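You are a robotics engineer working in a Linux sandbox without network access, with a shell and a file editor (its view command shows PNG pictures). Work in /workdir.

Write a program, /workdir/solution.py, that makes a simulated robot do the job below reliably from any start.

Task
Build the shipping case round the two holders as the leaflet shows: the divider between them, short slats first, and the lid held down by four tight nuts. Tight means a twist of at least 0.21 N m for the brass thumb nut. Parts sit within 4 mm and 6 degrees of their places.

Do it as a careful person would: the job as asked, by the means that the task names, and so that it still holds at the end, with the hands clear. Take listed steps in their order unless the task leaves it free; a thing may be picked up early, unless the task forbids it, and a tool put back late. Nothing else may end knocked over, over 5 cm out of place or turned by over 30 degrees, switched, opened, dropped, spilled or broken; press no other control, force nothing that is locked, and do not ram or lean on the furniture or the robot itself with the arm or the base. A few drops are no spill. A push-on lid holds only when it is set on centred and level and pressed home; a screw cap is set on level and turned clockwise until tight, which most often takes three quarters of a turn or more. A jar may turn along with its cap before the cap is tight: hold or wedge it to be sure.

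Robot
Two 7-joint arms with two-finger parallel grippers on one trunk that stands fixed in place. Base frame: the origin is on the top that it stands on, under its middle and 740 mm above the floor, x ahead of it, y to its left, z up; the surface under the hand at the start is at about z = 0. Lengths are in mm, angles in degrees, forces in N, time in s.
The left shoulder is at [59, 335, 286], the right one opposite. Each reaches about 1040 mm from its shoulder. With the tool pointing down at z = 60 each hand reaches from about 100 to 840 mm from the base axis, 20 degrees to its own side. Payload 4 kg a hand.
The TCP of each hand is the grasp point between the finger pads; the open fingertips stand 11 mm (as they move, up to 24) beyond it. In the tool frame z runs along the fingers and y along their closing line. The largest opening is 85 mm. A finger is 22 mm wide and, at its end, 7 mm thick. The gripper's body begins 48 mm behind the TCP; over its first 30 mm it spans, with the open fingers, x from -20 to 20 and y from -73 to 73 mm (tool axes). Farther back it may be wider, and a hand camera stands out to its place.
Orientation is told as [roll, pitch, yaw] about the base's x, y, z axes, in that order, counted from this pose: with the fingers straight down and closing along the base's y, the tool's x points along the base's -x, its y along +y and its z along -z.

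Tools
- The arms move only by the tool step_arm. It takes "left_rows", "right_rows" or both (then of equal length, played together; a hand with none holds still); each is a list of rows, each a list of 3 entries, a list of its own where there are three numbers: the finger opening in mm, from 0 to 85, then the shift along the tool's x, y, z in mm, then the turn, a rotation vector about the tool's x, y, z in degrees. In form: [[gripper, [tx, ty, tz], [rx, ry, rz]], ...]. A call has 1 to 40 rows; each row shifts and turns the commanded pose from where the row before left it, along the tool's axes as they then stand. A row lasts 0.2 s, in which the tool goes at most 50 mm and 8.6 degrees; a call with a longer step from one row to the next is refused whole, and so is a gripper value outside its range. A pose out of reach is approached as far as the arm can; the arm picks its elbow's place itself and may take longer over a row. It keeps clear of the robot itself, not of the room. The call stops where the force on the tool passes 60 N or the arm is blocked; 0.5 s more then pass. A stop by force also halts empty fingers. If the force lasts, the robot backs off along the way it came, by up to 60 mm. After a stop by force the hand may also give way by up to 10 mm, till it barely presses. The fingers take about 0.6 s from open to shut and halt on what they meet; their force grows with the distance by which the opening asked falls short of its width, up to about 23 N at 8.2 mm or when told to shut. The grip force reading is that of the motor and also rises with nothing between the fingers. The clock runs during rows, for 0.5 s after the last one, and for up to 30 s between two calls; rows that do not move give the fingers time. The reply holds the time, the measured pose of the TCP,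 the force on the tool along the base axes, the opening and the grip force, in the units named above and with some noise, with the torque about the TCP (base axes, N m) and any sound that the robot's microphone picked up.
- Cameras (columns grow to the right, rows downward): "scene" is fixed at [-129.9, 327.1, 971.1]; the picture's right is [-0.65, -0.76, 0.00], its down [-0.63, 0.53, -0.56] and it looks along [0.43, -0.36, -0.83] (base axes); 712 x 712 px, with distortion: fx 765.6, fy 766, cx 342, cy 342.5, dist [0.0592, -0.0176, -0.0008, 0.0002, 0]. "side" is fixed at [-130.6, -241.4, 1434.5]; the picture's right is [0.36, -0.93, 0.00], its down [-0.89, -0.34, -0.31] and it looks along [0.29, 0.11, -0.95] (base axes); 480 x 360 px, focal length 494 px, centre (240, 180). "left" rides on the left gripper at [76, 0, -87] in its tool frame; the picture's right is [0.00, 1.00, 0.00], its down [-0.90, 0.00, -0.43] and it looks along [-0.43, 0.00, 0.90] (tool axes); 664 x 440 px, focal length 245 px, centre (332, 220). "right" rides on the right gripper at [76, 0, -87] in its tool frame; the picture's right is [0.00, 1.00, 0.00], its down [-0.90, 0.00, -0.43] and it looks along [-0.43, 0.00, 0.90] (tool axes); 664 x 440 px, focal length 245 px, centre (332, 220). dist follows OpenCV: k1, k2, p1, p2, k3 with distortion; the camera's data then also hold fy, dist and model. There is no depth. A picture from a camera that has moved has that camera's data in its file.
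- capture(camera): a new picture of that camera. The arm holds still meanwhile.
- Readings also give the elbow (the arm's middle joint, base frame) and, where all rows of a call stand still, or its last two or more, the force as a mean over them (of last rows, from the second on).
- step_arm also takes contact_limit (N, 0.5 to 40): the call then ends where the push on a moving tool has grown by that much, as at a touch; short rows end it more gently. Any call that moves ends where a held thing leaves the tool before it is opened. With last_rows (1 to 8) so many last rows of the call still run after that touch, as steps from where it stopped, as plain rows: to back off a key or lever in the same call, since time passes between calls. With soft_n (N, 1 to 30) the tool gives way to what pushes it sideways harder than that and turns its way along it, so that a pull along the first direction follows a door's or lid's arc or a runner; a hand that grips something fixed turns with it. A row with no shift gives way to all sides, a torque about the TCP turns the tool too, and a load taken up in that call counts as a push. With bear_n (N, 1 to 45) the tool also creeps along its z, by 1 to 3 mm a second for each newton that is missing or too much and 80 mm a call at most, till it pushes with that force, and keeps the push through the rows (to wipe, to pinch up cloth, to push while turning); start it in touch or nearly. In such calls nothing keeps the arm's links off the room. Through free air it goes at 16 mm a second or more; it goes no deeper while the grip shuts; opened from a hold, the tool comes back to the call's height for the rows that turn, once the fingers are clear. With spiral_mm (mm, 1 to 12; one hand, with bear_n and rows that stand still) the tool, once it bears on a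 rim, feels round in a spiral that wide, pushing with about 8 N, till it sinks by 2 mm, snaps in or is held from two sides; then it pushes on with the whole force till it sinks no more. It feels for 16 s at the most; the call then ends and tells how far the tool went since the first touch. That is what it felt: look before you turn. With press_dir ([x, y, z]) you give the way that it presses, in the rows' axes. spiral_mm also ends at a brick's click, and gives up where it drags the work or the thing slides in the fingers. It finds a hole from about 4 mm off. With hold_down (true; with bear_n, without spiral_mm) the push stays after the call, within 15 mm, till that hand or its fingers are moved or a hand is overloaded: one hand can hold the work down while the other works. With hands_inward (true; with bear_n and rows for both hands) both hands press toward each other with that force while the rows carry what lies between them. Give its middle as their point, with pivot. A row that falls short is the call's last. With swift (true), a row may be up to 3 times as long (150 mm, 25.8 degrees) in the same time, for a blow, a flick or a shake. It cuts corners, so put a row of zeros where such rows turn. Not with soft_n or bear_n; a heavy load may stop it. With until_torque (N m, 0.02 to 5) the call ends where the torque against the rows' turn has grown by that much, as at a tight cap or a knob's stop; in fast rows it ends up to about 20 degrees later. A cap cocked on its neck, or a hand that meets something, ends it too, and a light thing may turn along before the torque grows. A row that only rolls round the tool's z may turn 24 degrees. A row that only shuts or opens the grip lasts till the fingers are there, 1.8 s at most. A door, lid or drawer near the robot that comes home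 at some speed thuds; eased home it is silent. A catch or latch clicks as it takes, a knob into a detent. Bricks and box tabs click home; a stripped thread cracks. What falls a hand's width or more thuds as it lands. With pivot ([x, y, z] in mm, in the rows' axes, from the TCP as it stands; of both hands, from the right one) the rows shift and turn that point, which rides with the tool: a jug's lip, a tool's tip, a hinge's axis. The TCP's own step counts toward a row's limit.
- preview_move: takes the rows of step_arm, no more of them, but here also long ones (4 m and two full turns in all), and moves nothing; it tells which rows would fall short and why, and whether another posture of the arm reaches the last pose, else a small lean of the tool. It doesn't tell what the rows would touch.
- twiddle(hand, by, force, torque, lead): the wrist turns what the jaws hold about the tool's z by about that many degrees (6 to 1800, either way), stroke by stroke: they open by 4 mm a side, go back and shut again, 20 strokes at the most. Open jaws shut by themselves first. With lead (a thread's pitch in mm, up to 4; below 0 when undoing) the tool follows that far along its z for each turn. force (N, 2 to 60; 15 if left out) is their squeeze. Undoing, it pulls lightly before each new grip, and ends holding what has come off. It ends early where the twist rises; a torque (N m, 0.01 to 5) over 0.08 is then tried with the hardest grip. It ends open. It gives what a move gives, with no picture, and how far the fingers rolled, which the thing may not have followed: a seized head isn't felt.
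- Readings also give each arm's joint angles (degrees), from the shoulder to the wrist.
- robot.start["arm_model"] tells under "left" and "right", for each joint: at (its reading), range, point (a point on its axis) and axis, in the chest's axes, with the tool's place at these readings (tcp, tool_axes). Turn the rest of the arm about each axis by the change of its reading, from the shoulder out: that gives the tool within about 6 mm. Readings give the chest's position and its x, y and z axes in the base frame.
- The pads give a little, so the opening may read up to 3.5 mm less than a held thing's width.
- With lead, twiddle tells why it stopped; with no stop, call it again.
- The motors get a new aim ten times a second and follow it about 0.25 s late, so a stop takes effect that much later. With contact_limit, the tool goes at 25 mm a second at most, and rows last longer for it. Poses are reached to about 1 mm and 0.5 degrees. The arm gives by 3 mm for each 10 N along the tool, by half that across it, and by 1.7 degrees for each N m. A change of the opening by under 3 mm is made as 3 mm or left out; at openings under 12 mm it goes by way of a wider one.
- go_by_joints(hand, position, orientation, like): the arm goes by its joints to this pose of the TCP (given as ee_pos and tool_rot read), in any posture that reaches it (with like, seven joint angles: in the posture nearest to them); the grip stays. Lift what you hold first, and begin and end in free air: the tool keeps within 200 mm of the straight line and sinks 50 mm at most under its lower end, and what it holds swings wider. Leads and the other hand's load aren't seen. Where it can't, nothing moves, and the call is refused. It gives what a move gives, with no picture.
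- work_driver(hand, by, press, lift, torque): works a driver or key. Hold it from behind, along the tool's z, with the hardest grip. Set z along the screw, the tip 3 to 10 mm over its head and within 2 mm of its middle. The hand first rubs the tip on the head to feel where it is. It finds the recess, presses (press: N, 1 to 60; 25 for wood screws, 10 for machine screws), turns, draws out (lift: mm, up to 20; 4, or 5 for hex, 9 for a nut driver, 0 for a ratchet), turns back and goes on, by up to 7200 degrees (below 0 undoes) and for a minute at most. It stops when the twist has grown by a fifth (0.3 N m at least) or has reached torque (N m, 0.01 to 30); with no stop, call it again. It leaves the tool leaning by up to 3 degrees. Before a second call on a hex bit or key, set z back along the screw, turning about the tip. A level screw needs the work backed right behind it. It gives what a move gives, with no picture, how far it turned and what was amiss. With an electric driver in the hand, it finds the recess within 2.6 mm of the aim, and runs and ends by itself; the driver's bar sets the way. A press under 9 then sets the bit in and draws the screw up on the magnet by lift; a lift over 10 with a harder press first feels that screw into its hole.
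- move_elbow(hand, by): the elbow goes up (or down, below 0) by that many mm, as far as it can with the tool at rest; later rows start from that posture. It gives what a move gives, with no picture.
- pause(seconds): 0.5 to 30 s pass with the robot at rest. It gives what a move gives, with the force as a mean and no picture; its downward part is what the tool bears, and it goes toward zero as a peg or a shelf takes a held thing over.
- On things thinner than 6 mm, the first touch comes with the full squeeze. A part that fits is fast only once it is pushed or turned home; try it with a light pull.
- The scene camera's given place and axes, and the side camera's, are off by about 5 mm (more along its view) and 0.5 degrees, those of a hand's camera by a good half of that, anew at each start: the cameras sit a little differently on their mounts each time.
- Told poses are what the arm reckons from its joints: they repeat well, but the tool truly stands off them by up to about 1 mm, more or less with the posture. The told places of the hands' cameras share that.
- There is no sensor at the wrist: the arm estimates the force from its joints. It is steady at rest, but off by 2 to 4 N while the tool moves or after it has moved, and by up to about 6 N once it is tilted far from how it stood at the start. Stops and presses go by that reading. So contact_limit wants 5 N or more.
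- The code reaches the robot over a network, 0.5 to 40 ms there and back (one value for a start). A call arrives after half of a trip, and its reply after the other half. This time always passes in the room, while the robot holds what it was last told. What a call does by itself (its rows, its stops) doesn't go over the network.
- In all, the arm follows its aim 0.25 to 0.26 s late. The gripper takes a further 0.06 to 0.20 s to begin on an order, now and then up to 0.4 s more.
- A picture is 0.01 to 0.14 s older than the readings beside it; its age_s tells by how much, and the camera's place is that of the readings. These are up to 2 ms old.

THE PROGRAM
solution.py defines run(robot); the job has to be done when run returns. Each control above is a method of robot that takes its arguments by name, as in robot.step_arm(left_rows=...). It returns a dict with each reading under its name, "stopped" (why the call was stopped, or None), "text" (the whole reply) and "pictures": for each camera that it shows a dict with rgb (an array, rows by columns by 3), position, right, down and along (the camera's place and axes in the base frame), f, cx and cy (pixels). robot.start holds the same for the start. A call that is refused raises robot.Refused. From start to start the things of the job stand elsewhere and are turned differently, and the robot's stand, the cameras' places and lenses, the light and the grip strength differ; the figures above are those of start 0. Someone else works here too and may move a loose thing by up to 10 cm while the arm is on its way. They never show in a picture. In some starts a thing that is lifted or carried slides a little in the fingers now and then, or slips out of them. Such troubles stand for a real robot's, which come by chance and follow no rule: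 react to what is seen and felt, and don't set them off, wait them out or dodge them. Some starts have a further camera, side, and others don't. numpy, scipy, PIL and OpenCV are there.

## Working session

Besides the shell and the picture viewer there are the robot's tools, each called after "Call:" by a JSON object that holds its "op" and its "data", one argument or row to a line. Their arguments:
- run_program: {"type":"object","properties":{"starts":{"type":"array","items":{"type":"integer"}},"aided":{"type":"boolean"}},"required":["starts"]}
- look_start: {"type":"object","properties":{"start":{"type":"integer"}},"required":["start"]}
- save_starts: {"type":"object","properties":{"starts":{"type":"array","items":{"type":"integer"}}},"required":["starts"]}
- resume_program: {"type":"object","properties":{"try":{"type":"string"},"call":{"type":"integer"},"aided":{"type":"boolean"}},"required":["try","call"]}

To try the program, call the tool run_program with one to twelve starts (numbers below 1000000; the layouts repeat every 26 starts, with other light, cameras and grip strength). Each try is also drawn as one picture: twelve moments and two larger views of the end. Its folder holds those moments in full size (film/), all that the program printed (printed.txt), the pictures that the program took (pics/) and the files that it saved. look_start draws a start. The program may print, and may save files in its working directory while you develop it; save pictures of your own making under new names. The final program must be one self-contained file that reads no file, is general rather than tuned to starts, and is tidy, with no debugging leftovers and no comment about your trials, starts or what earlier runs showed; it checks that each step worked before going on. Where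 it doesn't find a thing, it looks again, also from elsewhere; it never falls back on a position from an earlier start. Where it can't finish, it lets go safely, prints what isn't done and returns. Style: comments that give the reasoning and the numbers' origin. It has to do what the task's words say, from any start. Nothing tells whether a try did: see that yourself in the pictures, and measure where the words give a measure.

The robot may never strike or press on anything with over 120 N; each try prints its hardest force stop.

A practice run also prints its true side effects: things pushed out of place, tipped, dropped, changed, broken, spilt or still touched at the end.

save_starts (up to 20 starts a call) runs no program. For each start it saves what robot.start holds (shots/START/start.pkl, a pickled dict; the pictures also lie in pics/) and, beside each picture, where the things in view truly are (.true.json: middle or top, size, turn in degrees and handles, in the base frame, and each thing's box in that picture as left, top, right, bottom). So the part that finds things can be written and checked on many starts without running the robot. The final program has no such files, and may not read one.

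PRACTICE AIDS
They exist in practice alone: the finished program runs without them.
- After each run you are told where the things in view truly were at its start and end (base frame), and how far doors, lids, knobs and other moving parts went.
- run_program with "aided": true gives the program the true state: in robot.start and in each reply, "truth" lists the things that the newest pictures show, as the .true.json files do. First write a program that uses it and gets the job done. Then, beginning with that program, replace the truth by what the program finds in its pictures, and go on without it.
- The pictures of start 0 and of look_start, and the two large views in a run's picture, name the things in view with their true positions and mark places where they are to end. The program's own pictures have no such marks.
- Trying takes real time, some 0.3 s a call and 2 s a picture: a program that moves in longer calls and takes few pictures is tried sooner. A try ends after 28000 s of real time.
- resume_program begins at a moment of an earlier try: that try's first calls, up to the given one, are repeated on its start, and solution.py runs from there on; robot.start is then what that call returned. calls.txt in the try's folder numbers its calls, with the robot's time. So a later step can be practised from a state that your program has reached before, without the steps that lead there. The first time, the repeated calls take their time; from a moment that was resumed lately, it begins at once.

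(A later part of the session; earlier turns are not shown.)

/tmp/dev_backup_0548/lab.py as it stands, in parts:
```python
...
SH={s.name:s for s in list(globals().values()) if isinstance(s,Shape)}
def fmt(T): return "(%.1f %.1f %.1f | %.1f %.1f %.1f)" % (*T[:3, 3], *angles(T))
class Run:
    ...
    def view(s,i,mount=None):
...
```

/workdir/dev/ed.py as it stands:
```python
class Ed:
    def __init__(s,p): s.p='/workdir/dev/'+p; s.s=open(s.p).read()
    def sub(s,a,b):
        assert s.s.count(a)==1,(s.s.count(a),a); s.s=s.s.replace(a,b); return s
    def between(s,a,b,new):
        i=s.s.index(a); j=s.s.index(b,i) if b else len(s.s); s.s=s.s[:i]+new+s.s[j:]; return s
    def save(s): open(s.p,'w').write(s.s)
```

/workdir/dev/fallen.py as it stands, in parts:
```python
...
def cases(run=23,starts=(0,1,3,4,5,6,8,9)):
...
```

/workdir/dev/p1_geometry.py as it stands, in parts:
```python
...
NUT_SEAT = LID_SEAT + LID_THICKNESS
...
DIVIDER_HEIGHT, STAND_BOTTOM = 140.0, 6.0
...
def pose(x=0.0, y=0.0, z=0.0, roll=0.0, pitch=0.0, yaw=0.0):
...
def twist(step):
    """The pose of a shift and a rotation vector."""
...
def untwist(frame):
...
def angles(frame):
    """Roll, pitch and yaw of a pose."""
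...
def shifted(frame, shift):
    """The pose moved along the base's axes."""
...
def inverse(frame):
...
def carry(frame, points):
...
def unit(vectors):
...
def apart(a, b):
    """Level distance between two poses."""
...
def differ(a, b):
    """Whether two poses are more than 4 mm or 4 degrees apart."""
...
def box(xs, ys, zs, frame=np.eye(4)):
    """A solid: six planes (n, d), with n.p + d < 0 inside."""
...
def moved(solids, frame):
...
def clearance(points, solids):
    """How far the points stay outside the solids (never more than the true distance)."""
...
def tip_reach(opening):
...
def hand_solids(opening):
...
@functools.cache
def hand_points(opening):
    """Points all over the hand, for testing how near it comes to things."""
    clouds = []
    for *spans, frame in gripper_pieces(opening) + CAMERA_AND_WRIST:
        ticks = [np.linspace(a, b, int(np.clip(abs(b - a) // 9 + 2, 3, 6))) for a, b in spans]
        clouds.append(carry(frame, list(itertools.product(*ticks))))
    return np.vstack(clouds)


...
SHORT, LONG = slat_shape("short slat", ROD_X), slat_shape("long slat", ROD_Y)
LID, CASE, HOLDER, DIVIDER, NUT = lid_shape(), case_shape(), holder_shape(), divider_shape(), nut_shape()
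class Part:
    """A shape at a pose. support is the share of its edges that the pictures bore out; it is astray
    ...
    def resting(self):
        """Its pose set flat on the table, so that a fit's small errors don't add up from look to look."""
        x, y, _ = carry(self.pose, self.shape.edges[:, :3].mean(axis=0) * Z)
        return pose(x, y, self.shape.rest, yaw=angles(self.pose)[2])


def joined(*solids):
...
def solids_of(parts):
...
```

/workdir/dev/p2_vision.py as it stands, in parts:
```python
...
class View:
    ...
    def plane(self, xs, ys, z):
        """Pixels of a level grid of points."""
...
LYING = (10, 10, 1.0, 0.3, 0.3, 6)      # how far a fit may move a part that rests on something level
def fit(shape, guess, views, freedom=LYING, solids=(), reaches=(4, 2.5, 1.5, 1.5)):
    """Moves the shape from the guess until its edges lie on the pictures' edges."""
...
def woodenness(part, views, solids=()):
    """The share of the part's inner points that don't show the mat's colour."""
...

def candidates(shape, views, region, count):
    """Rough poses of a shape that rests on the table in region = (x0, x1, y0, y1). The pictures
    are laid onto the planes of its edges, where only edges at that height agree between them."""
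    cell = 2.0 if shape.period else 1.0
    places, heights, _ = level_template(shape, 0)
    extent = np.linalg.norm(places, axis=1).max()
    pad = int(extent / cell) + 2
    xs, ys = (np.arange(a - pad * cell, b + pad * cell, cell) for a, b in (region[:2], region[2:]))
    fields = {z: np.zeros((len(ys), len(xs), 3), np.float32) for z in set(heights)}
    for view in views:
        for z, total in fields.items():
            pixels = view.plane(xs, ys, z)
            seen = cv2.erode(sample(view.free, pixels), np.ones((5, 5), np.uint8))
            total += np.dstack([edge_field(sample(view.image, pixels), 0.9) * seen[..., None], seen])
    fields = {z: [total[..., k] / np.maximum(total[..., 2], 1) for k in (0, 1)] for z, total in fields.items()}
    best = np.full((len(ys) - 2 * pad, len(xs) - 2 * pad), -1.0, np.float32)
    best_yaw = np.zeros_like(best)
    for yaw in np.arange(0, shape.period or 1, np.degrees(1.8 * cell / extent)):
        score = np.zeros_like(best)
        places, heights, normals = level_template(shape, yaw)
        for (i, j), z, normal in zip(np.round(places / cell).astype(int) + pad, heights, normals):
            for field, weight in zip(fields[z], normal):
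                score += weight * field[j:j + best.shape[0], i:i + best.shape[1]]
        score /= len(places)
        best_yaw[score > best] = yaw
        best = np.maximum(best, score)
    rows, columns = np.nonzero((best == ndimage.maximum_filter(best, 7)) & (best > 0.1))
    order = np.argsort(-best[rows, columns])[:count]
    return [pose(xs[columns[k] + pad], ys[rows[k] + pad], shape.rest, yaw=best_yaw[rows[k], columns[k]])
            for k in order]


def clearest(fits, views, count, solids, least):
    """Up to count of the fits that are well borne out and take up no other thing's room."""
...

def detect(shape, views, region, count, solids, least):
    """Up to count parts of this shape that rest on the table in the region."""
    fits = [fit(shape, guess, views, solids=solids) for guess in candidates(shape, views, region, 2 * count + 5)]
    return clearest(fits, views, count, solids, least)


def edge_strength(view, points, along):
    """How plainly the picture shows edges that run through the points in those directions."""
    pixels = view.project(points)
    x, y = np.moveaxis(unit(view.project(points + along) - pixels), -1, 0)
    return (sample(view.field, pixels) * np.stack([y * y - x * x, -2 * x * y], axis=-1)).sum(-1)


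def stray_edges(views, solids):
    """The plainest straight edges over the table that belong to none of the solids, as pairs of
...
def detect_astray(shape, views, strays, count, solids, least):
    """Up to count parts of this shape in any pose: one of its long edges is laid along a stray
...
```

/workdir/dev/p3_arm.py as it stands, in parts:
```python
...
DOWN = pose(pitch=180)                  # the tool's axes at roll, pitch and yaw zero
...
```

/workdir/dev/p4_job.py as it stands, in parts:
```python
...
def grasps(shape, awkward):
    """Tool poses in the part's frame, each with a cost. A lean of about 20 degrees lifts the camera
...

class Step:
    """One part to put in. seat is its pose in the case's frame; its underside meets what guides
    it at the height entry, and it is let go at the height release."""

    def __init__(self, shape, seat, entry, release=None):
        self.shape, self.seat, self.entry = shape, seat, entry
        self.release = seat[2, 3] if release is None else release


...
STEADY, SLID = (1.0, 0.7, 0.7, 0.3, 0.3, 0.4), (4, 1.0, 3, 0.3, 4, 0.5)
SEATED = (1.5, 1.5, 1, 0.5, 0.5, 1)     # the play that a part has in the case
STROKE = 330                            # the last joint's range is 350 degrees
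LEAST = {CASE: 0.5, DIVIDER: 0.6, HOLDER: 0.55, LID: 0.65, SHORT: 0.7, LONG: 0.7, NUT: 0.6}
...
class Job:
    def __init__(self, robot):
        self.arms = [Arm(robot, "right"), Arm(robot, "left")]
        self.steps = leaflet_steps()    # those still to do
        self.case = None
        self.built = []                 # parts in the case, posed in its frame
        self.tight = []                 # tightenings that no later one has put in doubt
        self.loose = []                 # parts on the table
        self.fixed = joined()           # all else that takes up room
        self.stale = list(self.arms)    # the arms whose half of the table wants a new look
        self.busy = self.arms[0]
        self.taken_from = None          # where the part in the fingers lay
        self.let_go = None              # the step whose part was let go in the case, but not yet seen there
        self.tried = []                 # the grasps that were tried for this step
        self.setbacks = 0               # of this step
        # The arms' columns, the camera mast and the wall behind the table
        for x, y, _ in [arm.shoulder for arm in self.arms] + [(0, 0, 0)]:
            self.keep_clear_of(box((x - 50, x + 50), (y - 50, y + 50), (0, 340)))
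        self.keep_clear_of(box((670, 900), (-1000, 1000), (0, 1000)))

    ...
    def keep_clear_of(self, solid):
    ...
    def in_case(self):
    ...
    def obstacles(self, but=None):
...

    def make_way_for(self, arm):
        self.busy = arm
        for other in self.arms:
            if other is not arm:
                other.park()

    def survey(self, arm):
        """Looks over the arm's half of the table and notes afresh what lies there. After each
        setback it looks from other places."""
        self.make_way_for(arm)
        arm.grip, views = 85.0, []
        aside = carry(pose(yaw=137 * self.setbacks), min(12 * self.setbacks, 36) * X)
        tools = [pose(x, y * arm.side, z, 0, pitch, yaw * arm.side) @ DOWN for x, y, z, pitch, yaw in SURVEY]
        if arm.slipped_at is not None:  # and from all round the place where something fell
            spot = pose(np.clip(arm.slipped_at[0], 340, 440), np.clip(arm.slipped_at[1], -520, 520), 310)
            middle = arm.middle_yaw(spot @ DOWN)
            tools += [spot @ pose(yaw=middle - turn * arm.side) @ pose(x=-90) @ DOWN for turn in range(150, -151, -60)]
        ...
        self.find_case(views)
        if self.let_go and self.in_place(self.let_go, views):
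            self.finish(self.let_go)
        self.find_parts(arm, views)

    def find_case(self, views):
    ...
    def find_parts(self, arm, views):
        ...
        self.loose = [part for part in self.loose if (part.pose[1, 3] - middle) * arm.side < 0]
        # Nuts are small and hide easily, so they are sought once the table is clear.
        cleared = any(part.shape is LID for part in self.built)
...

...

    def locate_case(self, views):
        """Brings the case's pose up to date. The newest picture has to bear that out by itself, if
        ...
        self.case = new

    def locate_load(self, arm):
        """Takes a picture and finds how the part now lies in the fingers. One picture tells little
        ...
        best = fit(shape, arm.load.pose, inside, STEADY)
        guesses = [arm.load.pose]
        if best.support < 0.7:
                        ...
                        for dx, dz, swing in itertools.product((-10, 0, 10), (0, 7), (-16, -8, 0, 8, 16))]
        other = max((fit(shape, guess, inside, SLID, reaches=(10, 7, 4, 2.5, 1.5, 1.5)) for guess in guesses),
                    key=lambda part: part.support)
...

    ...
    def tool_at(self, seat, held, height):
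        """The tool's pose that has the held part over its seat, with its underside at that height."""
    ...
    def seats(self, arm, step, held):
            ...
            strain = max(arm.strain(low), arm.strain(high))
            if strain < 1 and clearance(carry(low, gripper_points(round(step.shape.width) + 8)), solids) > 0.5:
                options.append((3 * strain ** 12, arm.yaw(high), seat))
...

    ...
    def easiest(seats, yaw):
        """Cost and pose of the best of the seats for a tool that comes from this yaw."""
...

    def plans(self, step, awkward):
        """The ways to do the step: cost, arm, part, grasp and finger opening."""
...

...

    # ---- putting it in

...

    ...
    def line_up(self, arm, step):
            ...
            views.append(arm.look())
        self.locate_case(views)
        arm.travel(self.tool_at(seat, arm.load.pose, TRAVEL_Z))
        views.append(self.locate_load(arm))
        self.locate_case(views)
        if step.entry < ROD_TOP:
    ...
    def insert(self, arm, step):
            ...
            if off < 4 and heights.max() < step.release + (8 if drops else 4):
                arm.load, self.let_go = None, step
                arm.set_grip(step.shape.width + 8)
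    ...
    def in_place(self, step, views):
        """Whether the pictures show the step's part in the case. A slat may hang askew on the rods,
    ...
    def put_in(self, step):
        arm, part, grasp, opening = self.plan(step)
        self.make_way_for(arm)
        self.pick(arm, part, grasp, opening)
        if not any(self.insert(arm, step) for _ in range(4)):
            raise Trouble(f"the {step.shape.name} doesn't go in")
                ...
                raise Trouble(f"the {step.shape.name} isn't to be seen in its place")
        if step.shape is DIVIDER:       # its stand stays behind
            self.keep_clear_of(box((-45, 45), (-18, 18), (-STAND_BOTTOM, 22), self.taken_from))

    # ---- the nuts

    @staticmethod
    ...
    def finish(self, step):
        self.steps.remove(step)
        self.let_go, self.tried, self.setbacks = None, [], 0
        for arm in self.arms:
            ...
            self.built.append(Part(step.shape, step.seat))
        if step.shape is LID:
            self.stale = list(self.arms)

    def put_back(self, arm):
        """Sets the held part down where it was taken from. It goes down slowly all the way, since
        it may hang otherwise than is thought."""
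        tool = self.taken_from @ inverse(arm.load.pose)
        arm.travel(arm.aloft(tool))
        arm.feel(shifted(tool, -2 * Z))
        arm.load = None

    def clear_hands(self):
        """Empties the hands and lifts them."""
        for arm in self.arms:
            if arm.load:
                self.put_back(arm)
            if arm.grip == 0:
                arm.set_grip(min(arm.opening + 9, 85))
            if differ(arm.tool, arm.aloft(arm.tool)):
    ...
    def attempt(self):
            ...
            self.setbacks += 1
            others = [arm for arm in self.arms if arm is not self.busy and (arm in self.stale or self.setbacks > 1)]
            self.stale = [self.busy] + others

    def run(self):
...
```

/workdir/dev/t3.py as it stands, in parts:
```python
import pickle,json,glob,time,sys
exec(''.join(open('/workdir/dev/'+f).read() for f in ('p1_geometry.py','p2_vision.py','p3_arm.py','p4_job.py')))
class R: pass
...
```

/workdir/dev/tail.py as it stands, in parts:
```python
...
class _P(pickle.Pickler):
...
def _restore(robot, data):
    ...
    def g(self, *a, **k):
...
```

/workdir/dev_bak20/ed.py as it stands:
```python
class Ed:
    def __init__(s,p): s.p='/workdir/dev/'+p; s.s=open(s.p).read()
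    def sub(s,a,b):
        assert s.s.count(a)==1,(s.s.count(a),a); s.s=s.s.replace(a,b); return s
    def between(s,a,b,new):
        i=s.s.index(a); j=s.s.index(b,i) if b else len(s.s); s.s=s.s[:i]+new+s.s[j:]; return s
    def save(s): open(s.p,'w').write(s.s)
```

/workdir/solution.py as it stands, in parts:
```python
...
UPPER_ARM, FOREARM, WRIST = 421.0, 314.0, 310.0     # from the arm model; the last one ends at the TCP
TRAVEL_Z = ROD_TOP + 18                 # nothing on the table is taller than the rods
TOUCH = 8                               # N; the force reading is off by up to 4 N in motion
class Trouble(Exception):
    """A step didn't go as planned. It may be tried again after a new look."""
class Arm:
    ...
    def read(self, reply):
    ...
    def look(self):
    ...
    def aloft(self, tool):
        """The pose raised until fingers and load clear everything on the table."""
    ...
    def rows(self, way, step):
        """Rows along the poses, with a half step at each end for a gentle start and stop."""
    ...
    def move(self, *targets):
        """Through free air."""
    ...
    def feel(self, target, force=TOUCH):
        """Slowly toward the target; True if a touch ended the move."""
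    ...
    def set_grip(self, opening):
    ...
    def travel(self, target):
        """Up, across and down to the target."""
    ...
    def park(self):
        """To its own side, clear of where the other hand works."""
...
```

```bash
cd /workdir && cat > tmp/ed1.py <<'EOF'
exec(open('/workdir/dev/ed.py').read())
e=Ed('p1_geometry.py')
e.sub('''        """Its pose set flat on the table, so that a fit's small errors don't add up from look to look."""
        x, y, _ = carry(self.pose, self.shape.edges[:, :3].mean(axis=0) * Z)
        return pose(x, y, self.shape.rest, yaw=angles(self.pose)[2])
''','''        """Its pose set flat on the table, if that is how it stands, so that a fit's small errors
        don't add up from look to look."""
        x, y, _ = carry(self.pose, self.shape.edges[:, :3].mean(axis=0) * Z)
        return self.pose if self.astray else pose(x, y, self.shape.rest, yaw=angles(self.pose)[2])
''').save()

e=Ed('p2_vision.py')
e.sub('''def candidates(shape, views, region, count):
    """Rough poses of a shape that rests on the table in region = (x0, x1, y0, y1). The pictures
''','''def candidates(shape, views, region, count, level=0.0):
    """Rough poses of a shape that rests at that level in region = (x0, x1, y0, y1). The pictures
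''')
e.sub('''            pixels = view.plane(xs, ys, z)
            seen =''','''            pixels = view.plane(xs, ys, level + z)
            seen =''')
e.sub('''    return [pose(xs[columns[k] + pad], ys[rows[k] + pad], shape.rest, yaw=best_yaw[rows[k], columns[k]])
''','''    return [pose(xs[columns[k] + pad], ys[rows[k] + pad], level + shape.rest, yaw=best_yaw[rows[k], columns[k]])
''')
e.between('def detect(shape','def edge_strength','''def detect(shape, views, region, count, solids, least, level=0.0):
    """Up to count parts of this shape that rest in the region, on the table or at that level over it."""
    fits = [fit(shape, guess, views, solids=solids) for guess in candidates(shape, views, region, 2 * count + 5, level)]
    return clearest([Part(shape, part.pose, part.support, level > 0) for part in fits], views, count, solids, least)


''').save()

e=Ed('p4_job.py')
e.sub('''class Step:
''','''def odd_grasps(part):
    """Every way to close the fingers on a part, however it lies, with the tool within 63 degrees of
    straight down: the tool's pose in the part's frame, the width gripped, and a cost."""
    middle = part.shape.edges[:, :3].mean(axis=0)
    for (hold, width), pitch, yaw, depth in itertools.product(part.shape.holds, range(0, 360, 15), (0, 180), (-1, 2.5, 6, 10)):
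        grasp = hold @ pose(pitch=pitch) @ pose(z=depth - tip_reach(width), yaw=yaw)
        steepness = -(part.pose @ grasp)[2, 2]
        if steepness > 0.45:
            yield grasp, width, 4 * (1 - steepness) + np.linalg.norm(hold[:3, 3] - middle) / 50 + (10 - depth) / 8


def upward(tool):
    """The steepest way up in the plane of the pads: along it the fingers slide clear of a part."""
    return unit(Z - tool[2, 1] * tool[:3, 1])


# meeting: None, or where the hand holds the part out and the grasp by which the other one takes it
Plan = collections.namedtuple("Plan", "cost arm part grasp width opening meeting", defaults=[None])


class Step:
''')
e.sub('''STROKE = 330 ''','''ASTRAY = (3, 3, 3, 2, 2, 2)             # how far a fit may move a part that may lie any way
HOVER, STAND_OFF = 42, 130              # a hand pauses this far from a part, and from the other hand's
STROKE = 330 ''')
e.sub('''        self.taken_from = None          # where the part in the fingers lay
        self.let_go = None              # the step whose part was let go in the case, but not yet seen there
''','''        self.taken_from = None          # where the part in the fingers lay, unless it has changed hands
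        self.awaited = None             # the step whose part has been over its place, but not yet seen in it
''')
e.between('    def make_way_for','    def survey','''    def missing(self, shape):
        return sum(step.shape is shape for step in self.steps) - sum(part.shape is shape for part in self.loose)

    def other(self, arm):
        return self.arms[arm is self.arms[0]]

    def make_way_for(self, arm):
        self.busy = arm
        self.other(arm).park()

''')
e.sub('''        if self.let_go and self.in_place(self.let_go, views):
            self.finish(self.let_go)
        self.find_parts(arm, views)
''','''        if self.awaited and self.in_place(self.awaited, views):
            self.finish(self.awaited)
        self.find_parts(arm, views)
        if self.other(arm).calibrated:  # both halves have been seen
            self.find_strays(views)
''')
e.between('        # Nuts are small and hide easily','    def locate_case','''        for shape in (HOLDER, DIVIDER, LID, SHORT, LONG, NUT):
            count = sum(step.shape is shape for step in self.steps)
            others = [part for part in self.loose if part.shape is not shape]
            solids = joined(solids_of(others), self.in_case(), self.case.solids(), self.fixed)
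            for part in detect(shape, views, region, count, solids, LEAST[shape]) if count else []:
                self.loose = [old for old in self.loose if old.shape is not shape or apart(old.pose, part.pose) > 12]
                self.loose.append(part)

    def find_strays(self, views):
        """A part that is missing has fallen over, or onto something."""
        shapes = [shape for shape in (HOLDER, DIVIDER, LID, SHORT, LONG) if self.missing(shape) > 0]
        strays = stray_edges(views, self.obstacles()) if shapes else []
        for shape in shapes:
            self.loose += detect_astray(shape, views, strays, self.missing(shape), self.obstacles(), LEAST[shape] - 0.08)
        if self.steps[0].shape is NUT and self.missing(NUT) > 0:
            x, y, _ = self.case.pose[:3, 3]
            self.loose += detect(NUT, views, (x - 130, x + 130, y - 130, y + 130), self.missing(NUT),
                                 self.obstacles(), LEAST[NUT], NUT_SEAT)

    @staticmethod
    def locate_part(part, views, solids):
        """Brings the pose of a loose part up to date."""
        new = fit(part.shape, part.resting(), views, ASTRAY if part.astray else LYING, solids, (7, 4, 2.5, 1.5, 1.5))
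        if new.support < LEAST[part.shape] - (0.2 if part.astray else 0.1) or woodenness(new, views, solids) < 0.6:
            raise Trouble(f"the {part.shape.name} isn't where it was")
        part.pose = new.pose

''')
e.between('        guesses = [arm.load.pose]','        other = max(','''        down = unit(-arm.tool[2, :3] * (1, 0, 1))       # the way its weight draws it between the pads
        guesses = [pose(*slide * down + 12 * Z, pitch=swing) @ pose(z=-12) @ arm.load.pose
                   for slide in (0, 6, 12) for swing in ((0, -8, 8, -16, 16) if best.support < 0.7 else (0,))]
''')
e.between('    def plans(self','    # ---- putting it in','''    def approaches(self, arm, part, grasp, width):
        """The finger openings that have room on the way to this grasp, each after its cost."""
        frame = part.resting()
        tool = frame @ grasp
        strain = max(arm.strain(tool), arm.strain(shifted(tool, TRAVEL_Z * Z)))
        if strain > 1 or carry(tool, hand_points(round(width)))[:, 2].min() < 1.5:
            return
        cost = 3 * strain ** 12 + 3 * sum(not differ(tool, earlier) for earlier in self.tried)
        way, solids = [shifted(tool, back * upward(tool)) for back in (0, HOVER / 2, HOVER)], self.obstacles(but=part)
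        own = np.vstack([carry(inverse(there) @ frame, part.shape.edges[:, :3]) for there in way])
        for opening in {min(round(width) + spare, 85) for spare in (20, 13, 8, 6)}:
            points = np.vstack([carry(there, hand_points(opening)) for there in way])
            room = min(clearance(points, solids), (opening - width) / 2)
            # The fingers' tapered backs may nudge a neighbour by 2 mm.
            if room > -2 and points[:, 2].min() > 1.5 and clearance(own, hand_solids(opening)) > 1:
                yield cost + 7 / (room + 2.5), opening

    def in_reach(self, arm, parts):
        """The parts on the arm's side of the case, or on it."""
        return [part for part in parts if arm.calibrated and (part.pose[1, 3] - self.case.pose[1, 3]) * arm.side > -110]

    def direct_plans(self, step, parts, awkward):
        """The ways for one hand to take one of the parts and set it in."""
        width = step.shape.width
        for arm in self.arms:
            near = self.in_reach(arm, parts)
            for grasp, cost in grasps(step.shape, awkward) if near else []:
                seats = self.seats(arm, step, inverse(grasp))
                for part in near if seats else []:
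                    effort = cost + self.easiest(seats, arm.yaw(part.pose @ grasp))[0]
                    effort += 2 * (step.shape is NUT and step.seat[1, 3] * arm.side < 0)    # each hand its own rods
                    for more, opening in self.approaches(arm, part, grasp, width):
                        yield Plan(effort + more, arm, part, grasp, width, opening)

    def meetings(self, giver, grasp, opening, takes, shape):
        """The ways to pass a part that is held by this grasp to the other hand, which may use one of
        the takes: each a cost, the giver's pose and the take. The hands meet over the middle of the
        table, pointing down and toward each other, each with its wrist on its own side."""
        taker = self.other(giver)
        for take, cost in takes:
            room = min(clearance(carry(inverse(grasp) @ take @ pose(z=-back), hand_points(round(shape.width) + 20)),
                                 hand_solids(opening)) for back in (0, HOVER / 2))
            wrists = carry(grasp, -WRIST * Z) - carry(take, -WRIST * Z)
            if room < 10 or np.linalg.norm(wrists) < 220:
                continue
            turn = Rotation.align_vectors([giver.side * Y, -Z], [wrists, grasp[:3, 2] + take[:3, 2]], [np.inf, 1])[0]
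            facing = twist(np.r_[0, 0, 0, turn.as_rotvec(degrees=True)]) @ pose(*-take[:3, 3])
            for x, z, yaw in itertools.product((340, 420), (340, 420), (-30, 0, 30)):
                frame = pose(x, 0, z, yaw=yaw) @ facing
                strain = max(arm.strain(frame @ tool @ pose(z=-back)) for back in (0, STAND_OFF)
                             for arm, tool in ((giver, grasp), (taker, take)))
                if strain < 0.95:
                    yield cost + 3 * strain ** 6 + 20 / room + abs(yaw) / 100, (frame @ grasp, take)

    def two_handed_plans(self, step, parts):
        """The best few ways for one hand to take a part as it can and pass it to the other."""
        for arm in self.arms:
            takes = [(take, cost + awkward) for awkward in (False, True) for take, cost in grasps(step.shape, awkward)
                     if self.seats(self.other(arm), step, inverse(take))]
            picks = [Plan(cost + more, arm, part, grasp, width, opening)
                     for part in self.in_reach(arm, parts) for grasp, width, cost in odd_grasps(part)
                     for more, opening in sorted(self.approaches(arm, part, grasp, width))[:1]]
            found = 0
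            for plan in sorted(picks, key=lambda plan: plan.cost):
                cost, meeting = min(self.meetings(arm, plan.grasp, plan.opening, takes, step.shape),
                                    key=lambda option: option[0], default=(0, None))
                if meeting:
                    yield plan._replace(cost=plan.cost + cost, meeting=meeting)
                    found += 1
                if found > 20:
                    break

    def plan(self, step):
        """The simplest plan with most room to spare; after setbacks the less simple ones count too.
        A part that has gone astray is taken first, since it may lie on the others."""
        parts = [part for part in self.loose if part.shape is step.shape]
        for group in ([part for part in parts if part.astray and self.setbacks < 4], parts):
            plans = list(self.direct_plans(step, group, False))
            if not plans or self.setbacks > 1:
                plans += self.direct_plans(step, group, True)
            if group and (not plans or self.setbacks > 2):
                plans += self.two_handed_plans(step, group)
            if plans:
                return min(plans, key=lambda plan: plan.cost)
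        raise Trouble(f"no {step.shape.name} can be had")

    def seize(self, arm, part, grasp, width, back, solids):
        """Closes the fingers on the part, coming from the direction back. It may have been moved since
        it was last seen, so it is found again from afar, from close by and between the open fingers."""
        def aim(distance=0):
            return shifted(part.pose @ grasp, distance * back)

        views = [arm.look()]
        self.locate_part(part, views, solids)
        if np.linalg.norm((aim(HOVER) - arm.tool)[:3, 3]) > 20:
            arm.move(aim(HOVER))
            views.append(arm.look())
            self.locate_part(part, views[-1:], solids)
            self.locate_part(part, views, solids)
        if arm.feel(aim()):
            raise Trouble(f"the fingers met something on the way to the {part.shape.name}")
        self.locate_part(part, [arm.look()] + views[-1:], solids)
        if np.linalg.norm((aim() - arm.tool)[:3, 3]) > 1.2:
            arm.feel(aim())
        arm.set_grip(0)
        if not -2.8 < arm.opening - width < 2.8 + width / 15:       # a tapered part is met where it is widest
            raise Trouble(f"the fingers didn't close on the {part.shape.name}")
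        # Closing has squared the part to the pads; only its place in their plane is as it was.
        x, _, z, _, swing, _ = untwist(inverse(arm.tool) @ aim())
        arm.load = Part(part.shape, pose(x, 0, z, pitch=swing) @ inverse(grasp))

    def pick(self, plan):
        arm, part, tool = plan.arm, plan.part, plan.part.resting() @ plan.grasp
        self.make_way_for(arm)
        self.tried.append(tool)
        self.loose.remove(part)
        arm.grip = float(plan.opening)
        arm.travel(arm.aloft(shifted(tool, HOVER * upward(tool))))
        self.seize(arm, part, plan.grasp, plan.width, upward(tool), self.obstacles())
        self.taken_from = part.pose
        if part.shape is DIVIDER and not part.astray:       # its stand stays behind
            self.keep_clear_of(box((-45, 45), (-18, 18), (-STAND_BOTTOM, 22), part.pose))
        way = [shifted(arm.tool, 25 * Z), arm.aloft(shifted(arm.tool, 30 * Z))]
        if not part.astray:
            arm.move(*way)
        elif arm.feel(way[-1], 2 * TOUCH):
            raise Trouble(f"the {part.shape.name} is caught on something")

    def hand_over(self, giver, tool, take):
        """The giver holds its part out at that pose and the other hand takes it over."""
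        taker = self.other(giver)
        giver.travel(tool)
        self.locate_load(giver)
        part = Part(giver.load.shape, giver.tool @ giver.load.pose, astray=True)
        try:
            taker.grip = part.shape.width + 20
            taker.travel(part.pose @ take @ pose(z=-STAND_OFF))
            self.seize(taker, part, take, part.shape.width, -taker.tool[:3, 2],
                       moved(hand_solids(round(giver.opening)), giver.tool))
            giver.load, self.taken_from, self.busy = None, None, taker
        finally:
            empty = taker if giver.load else giver
            empty.set_grip(min(empty.opening + 16, 85))
            empty.move(empty.tool @ pose(z=-STAND_OFF))
            empty.park()

''')
e.s=e.s.replace('gripper_points','hand_points')
e.sub('''        self.locate_case(views)
        arm.travel(self.tool_at(seat, arm.load.pose, TRAVEL_Z))
''','''        self.locate_case(views)
        self.awaited = step
        arm.travel(self.tool_at(seat, arm.load.pose, TRAVEL_Z))
''')
e.sub("arm.load, self.let_go = None, step","arm.load = None")
e.between('        arm, part, grasp, opening = self.plan(step)','        if not any(self.insert','''        plan = self.plan(step)
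        self.pick(plan)
        if plan.meeting:
            self.hand_over(plan.arm, *plan.meeting)
        arm = self.busy
''')
e.sub('''        if step.shape is DIVIDER:       # its stand stays behind
            self.keep_clear_of(box((-45, 45), (-18, 18), (-STAND_BOTTOM, 22), self.taken_from))

    # ---- the nuts''','''
    # ---- the nuts''')
e.sub("self.let_go, self.tried, self.setbacks = None, [], 0","self.awaited, self.tried, self.setbacks = None, [], 0")
e.sub('''        if step.shape is LID:
            self.stale = list(self.arms)
''','''        if step.shape is LID:           # nuts are small and hide easily; now the table is clear
            self.stale = list(self.arms)
''')
e.between('    def put_back','    def clear_hands','''    def put_back(self, arm):
        """Sets the held part down where it was taken from, or else where there is most room. It goes
        down slowly all the way, since it may hang otherwise than is thought."""
        self.make_way_for(arm)
        places = [self.taken_from] if self.taken_from is not None else [
            pose(x, y * arm.side, yaw=yaw) for x in range(250, 551, 50) for y in range(200, 551, 50) for yaw in range(0, 360, 90)]
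        solids, bulk = self.obstacles(), arm.bulk()
        tool = max((place @ inverse(arm.load.pose) for place in places),
                   key=lambda tool: (arm.strain(tool) < 0.95, clearance(carry(tool, bulk), solids)))
        arm.travel(arm.aloft(tool))
        self.awaited = None
        arm.feel(shifted(tool, -2 * Z))
        arm.load = None

''')
e.sub('''            others = [arm for arm in self.arms if arm is not self.busy and (arm in self.stale or self.setbacks > 1)]
            self.stale = [self.busy] + others
''','''            other = self.other(self.busy)
            self.stale = [self.busy, other] if other in self.stale or self.setbacks > 1 else [self.busy]
''')
e.save()
EOF
python3 tmp/ed1.py && python3 dev/build.py && python3 -m pyflakes solution.py 2>/dev/null; cat dev/t3.py; cat dev/t5.py
```

```text
1597 lines
import pickle,json,glob,time,sys
exec(''.join(open('/workdir/dev/'+f).read() for f in ('p1_geometry.py','p2_vision.py','p3_arm.py','p4_job.py')))
class R: pass
names={'case floor':CASE,'short slat':SHORT,'long slat':LONG,'waxed holder':HOLDER,'card divider':DIVIDER}
for i in map(int,sys.argv[1:]):
    r=R(); r.start=pickle.load(open(f'/workdir/shots/{i}/start.pkl','rb')); job=Job(r)
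    th={}
    for f in glob.glob(f'/workdir/shots/{i}/pics/*.true.json'):
        for t in json.load(open(f))['things']: th[t['name'],tuple(t['centre'])]=t
    for t in th.values():
        sh=names[t['name']]; yaw=t['yaw']+(90 if (sh is CASE) else 0)+(90 if sh is HOLDER and t['size'][0]<t['size'][1] else 0)
        p=Part(sh,pose(*t['centre'][:2],sh.rest,yaw=yaw))
        if sh is CASE: job.case=p
        else: job.loose.append(p)
    x,y=job.case.pose[:2,3]; job.loose.append(Part(LID,pose(220,y,yaw=90)))
    job.fixed = joined(job.fixed, box((0, 5), (-220, 220), (0, 310), pose(x + 97, y, pitch=30)))
    for a in job.arms: a.calibrated=True
    out=[]; t=time.time()
    for st in list(job.steps[:-8]):
        pl=min(job.plans(st,False),key=lambda p:p[0],default=None); pl=pl and pl[1:]
        if pl is None: out.append(st.shape.name[:2]+':NONE'+str([(*q.pose[:2,3].tolist(),round(angles(q.pose)[2])) for q in job.loose if q.shape is st.shape]))
        else:
            arm,part,g,op=pl; tool=part.pose@g; c,seat=job.easiest(job.seats(arm,st,inverse(g)),arm.yaw(tool)); pt=job.tool_at(seat,inverse(g),st.release)
            room=clearance(carry(tool,gripper_points(op)),job.obstacles(but=part))
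            out.append('%s:%s t%.0f y%.0f>%.0f s%.2f/%.2f o%d r%.0f'%(st.shape.name[:2],arm.name[0],angles(tool@DOWN)[1],arm.yaw(tool),arm.yaw(pt),arm.strain(tool),arm.strain(pt),op,min(room,99)))
            job.loose.remove(part)
        job.built.append(Part(st.shape,st.seat)); job.steps.remove(st)
    print(i,'y0',y,'%.0fs'%(time.time()-t),' | '.join(o for o in out if 'NONE' in o or max(map(float,o.split(' s')[1].split()[0].split('/')))>.95 or int(o.split(' r')[-1])<3))
exec(open('/workdir/dev/fallen.py').read())
exec(open('/workdir/dev/new1.py').read())
import os
want=[int(a) for a in sys.argv[1:]]; ims=[]
for k,(R,s,n,shape,ids) in enumerate(cases()):
    if want and k not in want: continue
    job=_restore(None,R.states[n]); views=[R.view(i) for i in ids]; solids=job.obstacles()
    t=time.time(); E=loose_edges(views,solids); t1=time.time()
    F=detect_fallen(WHOLE[shape],views,E,solids); t2=time.time()
    print(k,shape.name,'%.1f %.1fs'%(t1-t,t2-t1),*['%s s%.2f r%.2f w%.1f;'%(np.round(np.r_[carry(p.pose,WHOLE[shape].inner.mean(0)*Z*(.54 if shape is HOLDER else 1)),angles(p.pose)]).astype(int),p.support,p.score,woodenness(p,views,solids)) for p in F[:3]],flush=True)
    if F:
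        v=max(views,key=lambda v:len(usable_edges(v,F[0].shape.edges,F[0].pose,solids))); ims.append(overlay(v,F[0].shape,F[0].pose,solids,int(os.environ.get("SZ",270)),'%d %.2f'%(k,F[0].support)))
sheet(ims,int(os.environ.get("N",6)),'/workdir/tmp/a%d.jpg'%(want[0] if want else 0))
```

```bash
cd /workdir && python3 - <<'EOF'
s=open('dev/t3.py').read()
s=s.replace("pl=min(job.plans(st,False),key=lambda p:p[0],default=None); pl=pl and pl[1:]","pl=min(job.direct_plans(st,[q for q in job.loose if q.shape is st.shape],False),key=lambda p:p[0],default=None); pl=pl and (pl.arm,pl.part,pl.grasp,pl.opening)").replace('gripper_points','hand_points')
open('dev/t3.py','w').write(s)
EOF
cat > dev/t6.py <<'EOF'
exec(open('/workdir/dev/fallen.py').read())
import os
def upgrade(job):
    for p in job.loose+job.built+[job.case]: p.astray=False
    job.awaited=None; job.setbacks=0; job.tried=[]
    for a in job.arms: a.slipped_at=None
want=[int(a) for a in sys.argv[1:]]; ims=[]
for k,(R,s,n,shape,ids) in enumerate(cases()):
    if want and k not in want: continue
    job=_restore(None,R.states[n]); upgrade(job); views=[R.view(i) for i in ids]
    t=time.time(); job.find_parts(job.busy,views); t1=time.time(); miss={q.name:job.missing(q) for q in (HOLDER,DIVIDER,LID,SHORT,LONG,NUT) if job.missing(q)}
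    job.find_strays(views); t2=time.time()
    print(k,shape.name,'%.1f %.1fs'%(t1-t,t2-t1),miss,*['%s %s s%.2f;'%(p.shape.name,fmt(p.pose),p.support) for p in job.loose if p.astray],flush=True)
    if any(p.astray and p.shape is shape for p in job.loose):
        st=next(q for q in job.steps if q.shape is shape); t=time.time()
        try:
            pl=job.plan(st); print('    plan %.1fs cost %.1f'%(time.time()-t,pl.cost),pl.arm.name,'astray' if pl.part.astray else 'OTHER',fmt(pl.part.pose@pl.grasp@DOWN),'w',round(pl.width),pl.opening,'meet '+fmt(pl.meeting[0]@DOWN)+fmt(pl.meeting[0]@inverse(pl.grasp)@pl.meeting[1]@DOWN) if pl.meeting else '',flush=True)
        except Trouble as e: print('    ',e)
EOF
(OMP_NUM_THREADS=1 python3 dev/t3.py $(seq 0 25) > tmp/t3.txt 2>&1 &) ; OMP_NUM_THREADS=1 timeout 570 python3 dev/t6.py $(seq 0 15); cat tmp/t3.txt
```

```text
0 holder 13.3 24.6s {'holder': 1, 'nut': 2} holder (429.9 -336.6 31.6 | 82.0 3.6 -139.8) s0.64;
    plan 5.2s cost 3.2 right astray (394.5 -296.0 43.6 | 3.7 8.0 -49.3) w 77 85 meet (420.0 -89.3 310.9 | 0.0 43.2 -90.0)(420.0 0.0 340.0 | 50.6 0.0 180.0)
1 holder 11.9 24.9s {'holder': 2, 'nut': 2} holder (398.2 -137.4 105.6 | -81.5 -27.1 -178.3) s0.66;
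    plan 7.9s cost 5.4 right astray (402.7 -152.9 113.4 | -27.3 5.8 -91.3) w 69 85 meet (420.0 -116.1 281.0 | 0.0 -30.8 90.0)(420.0 0.0 340.0 | -48.0 0.0 0.0)
2 short slat 13.2 27.3s {'holder': 2, 'short slat': 1, 'nut': 2} holder (398.0 -137.4 105.9 | -81.6 -27.0 -178.2) s0.64; short slat (258.5 -305.0 8.2 | 88.3 -0.1 -1.3) s0.77;
    plan 1.5s cost 1.9 right OTHER (209.3 -402.2 29.7 | -0.1 26.8 2.2) w 18 38 
3 long slat 11.1 26.2s {'holder': 2, 'short slat': 1, 'long slat': 1, 'nut': 2} holder (526.8 105.3 45.3 | -51.1 -84.7 144.7) s0.50; long slat (277.4 473.8 8.6 | -89.2 0.0 -148.9) s0.92;
    plan 2.7s cost 3.6 left astray (337.1 494.5 26.7 | 0.8 0.0 -148.9) w 27 47 meet (391.8 46.4 327.2 | 41.6 -13.4 -158.4)(340.0 0.0 340.0 | -46.7 0.2 -173.2)
4 long slat 10.6 27.5s {'holder': 2, 'short slat': 1, 'long slat': 1, 'nut': 2} long slat (277.4 473.6 8.5 | -88.6 0.2 -149.0) s0.89;
    plan 2.5s cost 3.6 left astray (337.0 494.2 27.0 | 1.4 0.2 -149.0) w 27 47 meet (391.8 46.4 327.2 | 41.6 -13.4 -158.4)(340.0 0.0 340.0 | -46.7 0.2 -173.2)
5 holder 12.0 23.0s {'holder': 1, 'nut': 2} holder (379.4 -78.7 46.7 | 91.8 -1.1 12.8) s0.77;
    plan 6.0s cost 3.5 right astray (391.5 -132.4 49.4 | 1.1 1.8 -77.2) w 77 83 meet (420.0 -89.3 310.9 | -0.0 -43.2 90.0)(420.0 0.0 340.0 | 50.6 0.0 180.0)
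6 holder 13.1 25.6s {'holder': 2, 'nut': 3} holder (422.0 -359.1 37.4 | 82.3 11.3 -11.2) s0.72; holder (379.6 -78.9 46.4 | 91.7 -1.2 12.8) s0.68;
    plan 0.1s cost 2.5 right astray (406.3 -492.6 90.3 | -76.0 -8.0 153.9) w 8 28 
7 short slat 10.5 25.3s {'holder': 2, 'short slat': 1, 'nut': 3} holder (422.1 -359.0 38.2 | 82.6 11.1 -11.1) s0.75; holder (379.4 -79.1 47.0 | 91.8 -1.1 12.8) s0.70; short slat (253.9 -240.5 9.2 | -89.9 0.5 176.2) s0.94;
    plan 3.9s cost 6.6 right astray (259.2 -254.3 33.4 | -0.1 14.5 -3.8) w 27 33 meet (396.1 -44.2 343.1 | -46.3 14.3 -163.7)(420.0 0.0 340.0 | -46.3 10.3 12.7)
8 long slat 12.9 25.2s {'holder': 2, 'short slat': 1, 'nut': 2} holder (378.7 -80.0 46.5 | 92.0 -0.9 12.6) s0.71;
9 long slat 12.5 29.8s {'holder': 2, 'short slat': 1, 'long slat': 1, 'nut': 2} holder (378.6 -80.0 46.3 | 91.9 -1.0 12.6) s0.74; long slat (425.7 201.8 27.6 | 80.8 -4.7 35.1) s0.92;
    plan 7.4s cost 3.6 left astray (397.4 168.4 40.2 | 9.2 4.7 -144.9) w 27 47 meet (385.1 34.9 328.9 | 41.8 13.5 160.7)(420.0 0.0 340.0 | 46.4 0.1 -4.6)
10 short slat 10.0 0.0s {'nut': 2}
11 long slat 9.9 7.4s {'long slat': 1, 'nut': 2} long slat (296.9 179.1 8.3 | 88.3 -0.0 -176.9) s0.87;
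    plan 5.8s cost 6.9 left astray (357.9 195.2 33.7 | 1.7 0.0 3.1) w 27 33 meet (368.7 51.0 331.8 | 42.2 13.6 158.6)(420.0 -0.0 340.0 | 46.1 0.1 -6.7)
12 short slat 8.2 9.6s {'short slat': 1, 'long slat': 1, 'nut': 2} short slat (404.2 -134.6 10.3 | -11.1 0.0 1.8) s0.85;
    plan 11.4s cost 6.2 left astray (329.4 -130.0 45.2 | -12.8 -29.3 8.1) w 18 38 meet (420.0 79.0 349.8 | 0.0 -27.1 -90.0)(420.0 -0.0 340.0 | 0.0 22.9 -90.0)
13 long slat 8.1 8.4s {'short slat': 1, 'long slat': 1, 'nut': 2} long slat (297.2 178.8 8.5 | 89.1 -0.1 -176.9) s0.89;
    plan 4.7s cost 7.7 left astray (358.3 195.2 33.6 | 0.9 0.1 3.1) w 27 35 meet (368.7 51.0 331.8 | 42.2 13.6 158.6)(420.0 -0.0 340.0 | 46.1 0.1 -6.7)
14 holder 11.1 23.8s {'holder': 1, 'nut': 2} holder (403.4 -229.6 27.6 | 64.7 1.0 -178.0) s0.62;
    plan 3.0s cost 3.4 right astray (401.2 -180.7 55.4 | 1.1 10.3 -87.8) w 77 85 meet (340.0 -85.1 302.9 | 0.0 34.0 -90.0)(340.0 0.0 340.0 | 44.8 0.0 180.0)
0 y0 -110.0 8s 
1 y0 6.0 6s 
2 y0 90.0 7s 
3 y0 -25.0 5s sh:r t34 y20>-178 s0.98/0.76 o38 r59
4 y0 -60.0 7s 
5 y0 -10.0 6s sh:r t20 y1>0 s0.96/0.71 o38 r62
6 y0 -10.0 6s 
7 y0 -60.0 6s 
8 y0 -10.0 6s 
9 y0 90.0 6s 
10 y0 -110.0 6s 
11 y0 -103.0 8s 
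12 y0 7.0 6s 
13 y0 -60.0 6s 
14 y0 85.0 6s sh:r t20 y26>0 s0.96/0.73 o38 r99 | lo:l t20 y13>90 s0.96/0.51 o38 r99
15 y0 -110.0 7s sh:r t20 y6>0 s0.98/0.71 o38 r97
16 y0 -111.0 6s sh:r t27 y4>-2 s0.96/0.76 o38 r91
17 y0 76.0 6s 
18 y0 -105.0 5s sh:r t27 y4>-1 s0.96/0.76 o38 r75
19 y0 90.0 6s 
20 y0 -90.0 5s 
21 y0 -10.0 5s sh:r t20 y0>-180 s0.80/0.58 o24 r1
22 y0 40.0 4s 
23 y0 90.0 5s 
24 y0 -78.0 5s 
25 y0 -115.0 6s sh:r t20 y6>-1 s0.98/0.71 o38 r96
```

```bash
cd /workdir && cat > tmp/ed2.py <<'EOF'
exec(open('/workdir/dev/ed.py').read())
e=Ed('p4_job.py')
e.between('def odd_grasps','def upward','''def odd_grasps(part):
    """Every way to close the fingers on a part, however it lies: the tool's pose in the part's
    frame, the width gripped, and a cost for leaning, for gripping off the middle and for a shallow grip."""
    middle = part.shape.edges[:, :3].mean(axis=0)
    for (hold, width), pitch, yaw, depth in itertools.product(part.shape.holds, range(0, 360, 15), (0, 180), (-1, 2.5, 6, 10)):
        grasp = hold @ pose(pitch=pitch) @ pose(z=depth - tip_reach(width), yaw=yaw)
        yield grasp, width, 4 + 4 * (part.pose @ grasp)[2, 2] + np.linalg.norm(hold[:3, 3] - middle) / 50 + (10 - depth) / 8


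''')
e.sub('''        """The finger openings that have room on the way to this grasp, each after its cost."""
        frame = part.resting()
        tool = frame @ grasp
        strain = max(arm.strain(tool), arm.strain(shifted(tool, TRAVEL_Z * Z)))
        if strain > 1 or carry(tool, hand_points(round(width)))[:, 2].min() < 1.5:
            return
''','''        """The finger openings that have room on the way to this grasp, each after its cost. The tool
        leans by 63 degrees at most, which keeps the wrist and the forearm above the table's things."""
        frame = part.resting()
        tool = frame @ grasp
        if tool[2, 2] > -0.45 or carry(tool, hand_points(round(width)))[:, 2].min() < 1.5:
            return
        strain = max(arm.strain(tool), arm.strain(shifted(tool, TRAVEL_Z * Z)))
        if strain > 1:
            return
''')
e.sub("LEAST[shape] - 0.08)","LEAST[shape])")
e.save()
EOF
python3 tmp/ed2.py; (OMP_NUM_THREADS=1 python3 dev/t6.py $(seq 15 37) > tmp/t6.txt 2>&1 &)
cat > dev/t7.py <<'EOF'
# replays every locate_load of the logged runs with the present code
exec(open('/workdir/dev/lab.py').read().split("if __name__")[0])
class A: pass
for name in sys.argv[1:]:
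    R=Run(name); out=[]; held=None; last=None
    for k,f in enumerate(R.fits):
        if not (f['in_hand'] and tuple(f['a'][0])==STEADY): continue
        shape=SH[f['shape']]; v=R.view(f['views'][0])
        fresh = last is None or any(not g['in_hand'] and g['shape']==f['shape'] for g in R.fits[last:k]); last=k
        if fresh: held=Part(shape,f['guess']); out.append('\n  '+shape.name+' v%d:'%v.id)
        a=A(); a.look=lambda:v; a.load=held; a.tool=v.tool
        try: Job.locate_load(None,a)
        except Trouble: out.append('LOST'); continue
        d=untwist(a.load.pose@inverse(held.pose)); d[:3]=(a.load.pose-held.pose)[:3,3]
        out.append('%.2f'%a.load.support+(' [x%.1f z%.1f p%.1f]'%(d[0],d[2],d[4]) if np.abs(d).max()>1.2 else '')); held=a.load
    print(name,*out,flush=True)
EOF
OMP_NUM_THREADS=1 timeout 570 python3 dev/t7.py 20_7 22_2 22_7 22_28 22_33
```

```text
20_7 
  divider v35: 0.86 0.84 0.82 0.90 
  holder v60: 0.79 0.91 0.87 [x-0.1 z6.0 p0.8] 0.86 0.82 0.80 0.86 0.88 0.78 0.91 [x-2.8 z-1.7 p-1.3] 0.88 0.89 0.88 [x-0.8 z1.7 p0.1] 0.88 0.87 0.86 
  holder v118: 0.93 0.94 0.90 0.92 
  short slat v142: 1.00 0.92 0.85 
  short slat v162: 1.00 1.00 0.96 
  long slat v184: 1.00 0.93 1.00 
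  long slat v205: 1.00 0.94 [x-1.5 z9.2 p3.1] 0.89 
  short slat v226: 1.00 0.88 1.00 
  short slat v267: 0.93 0.93 1.00 
  long slat v291: 0.96 1.00 [x-1.3 z5.0 p0.5] 1.00 0.97 1.00 0.90 
  long slat v323: 1.00 0.96 [x0.3 z2.1 p0.3] 0.93 
  short slat v346: 0.85 0.85 0.88
22_2
22_7
22_28
22_33
```

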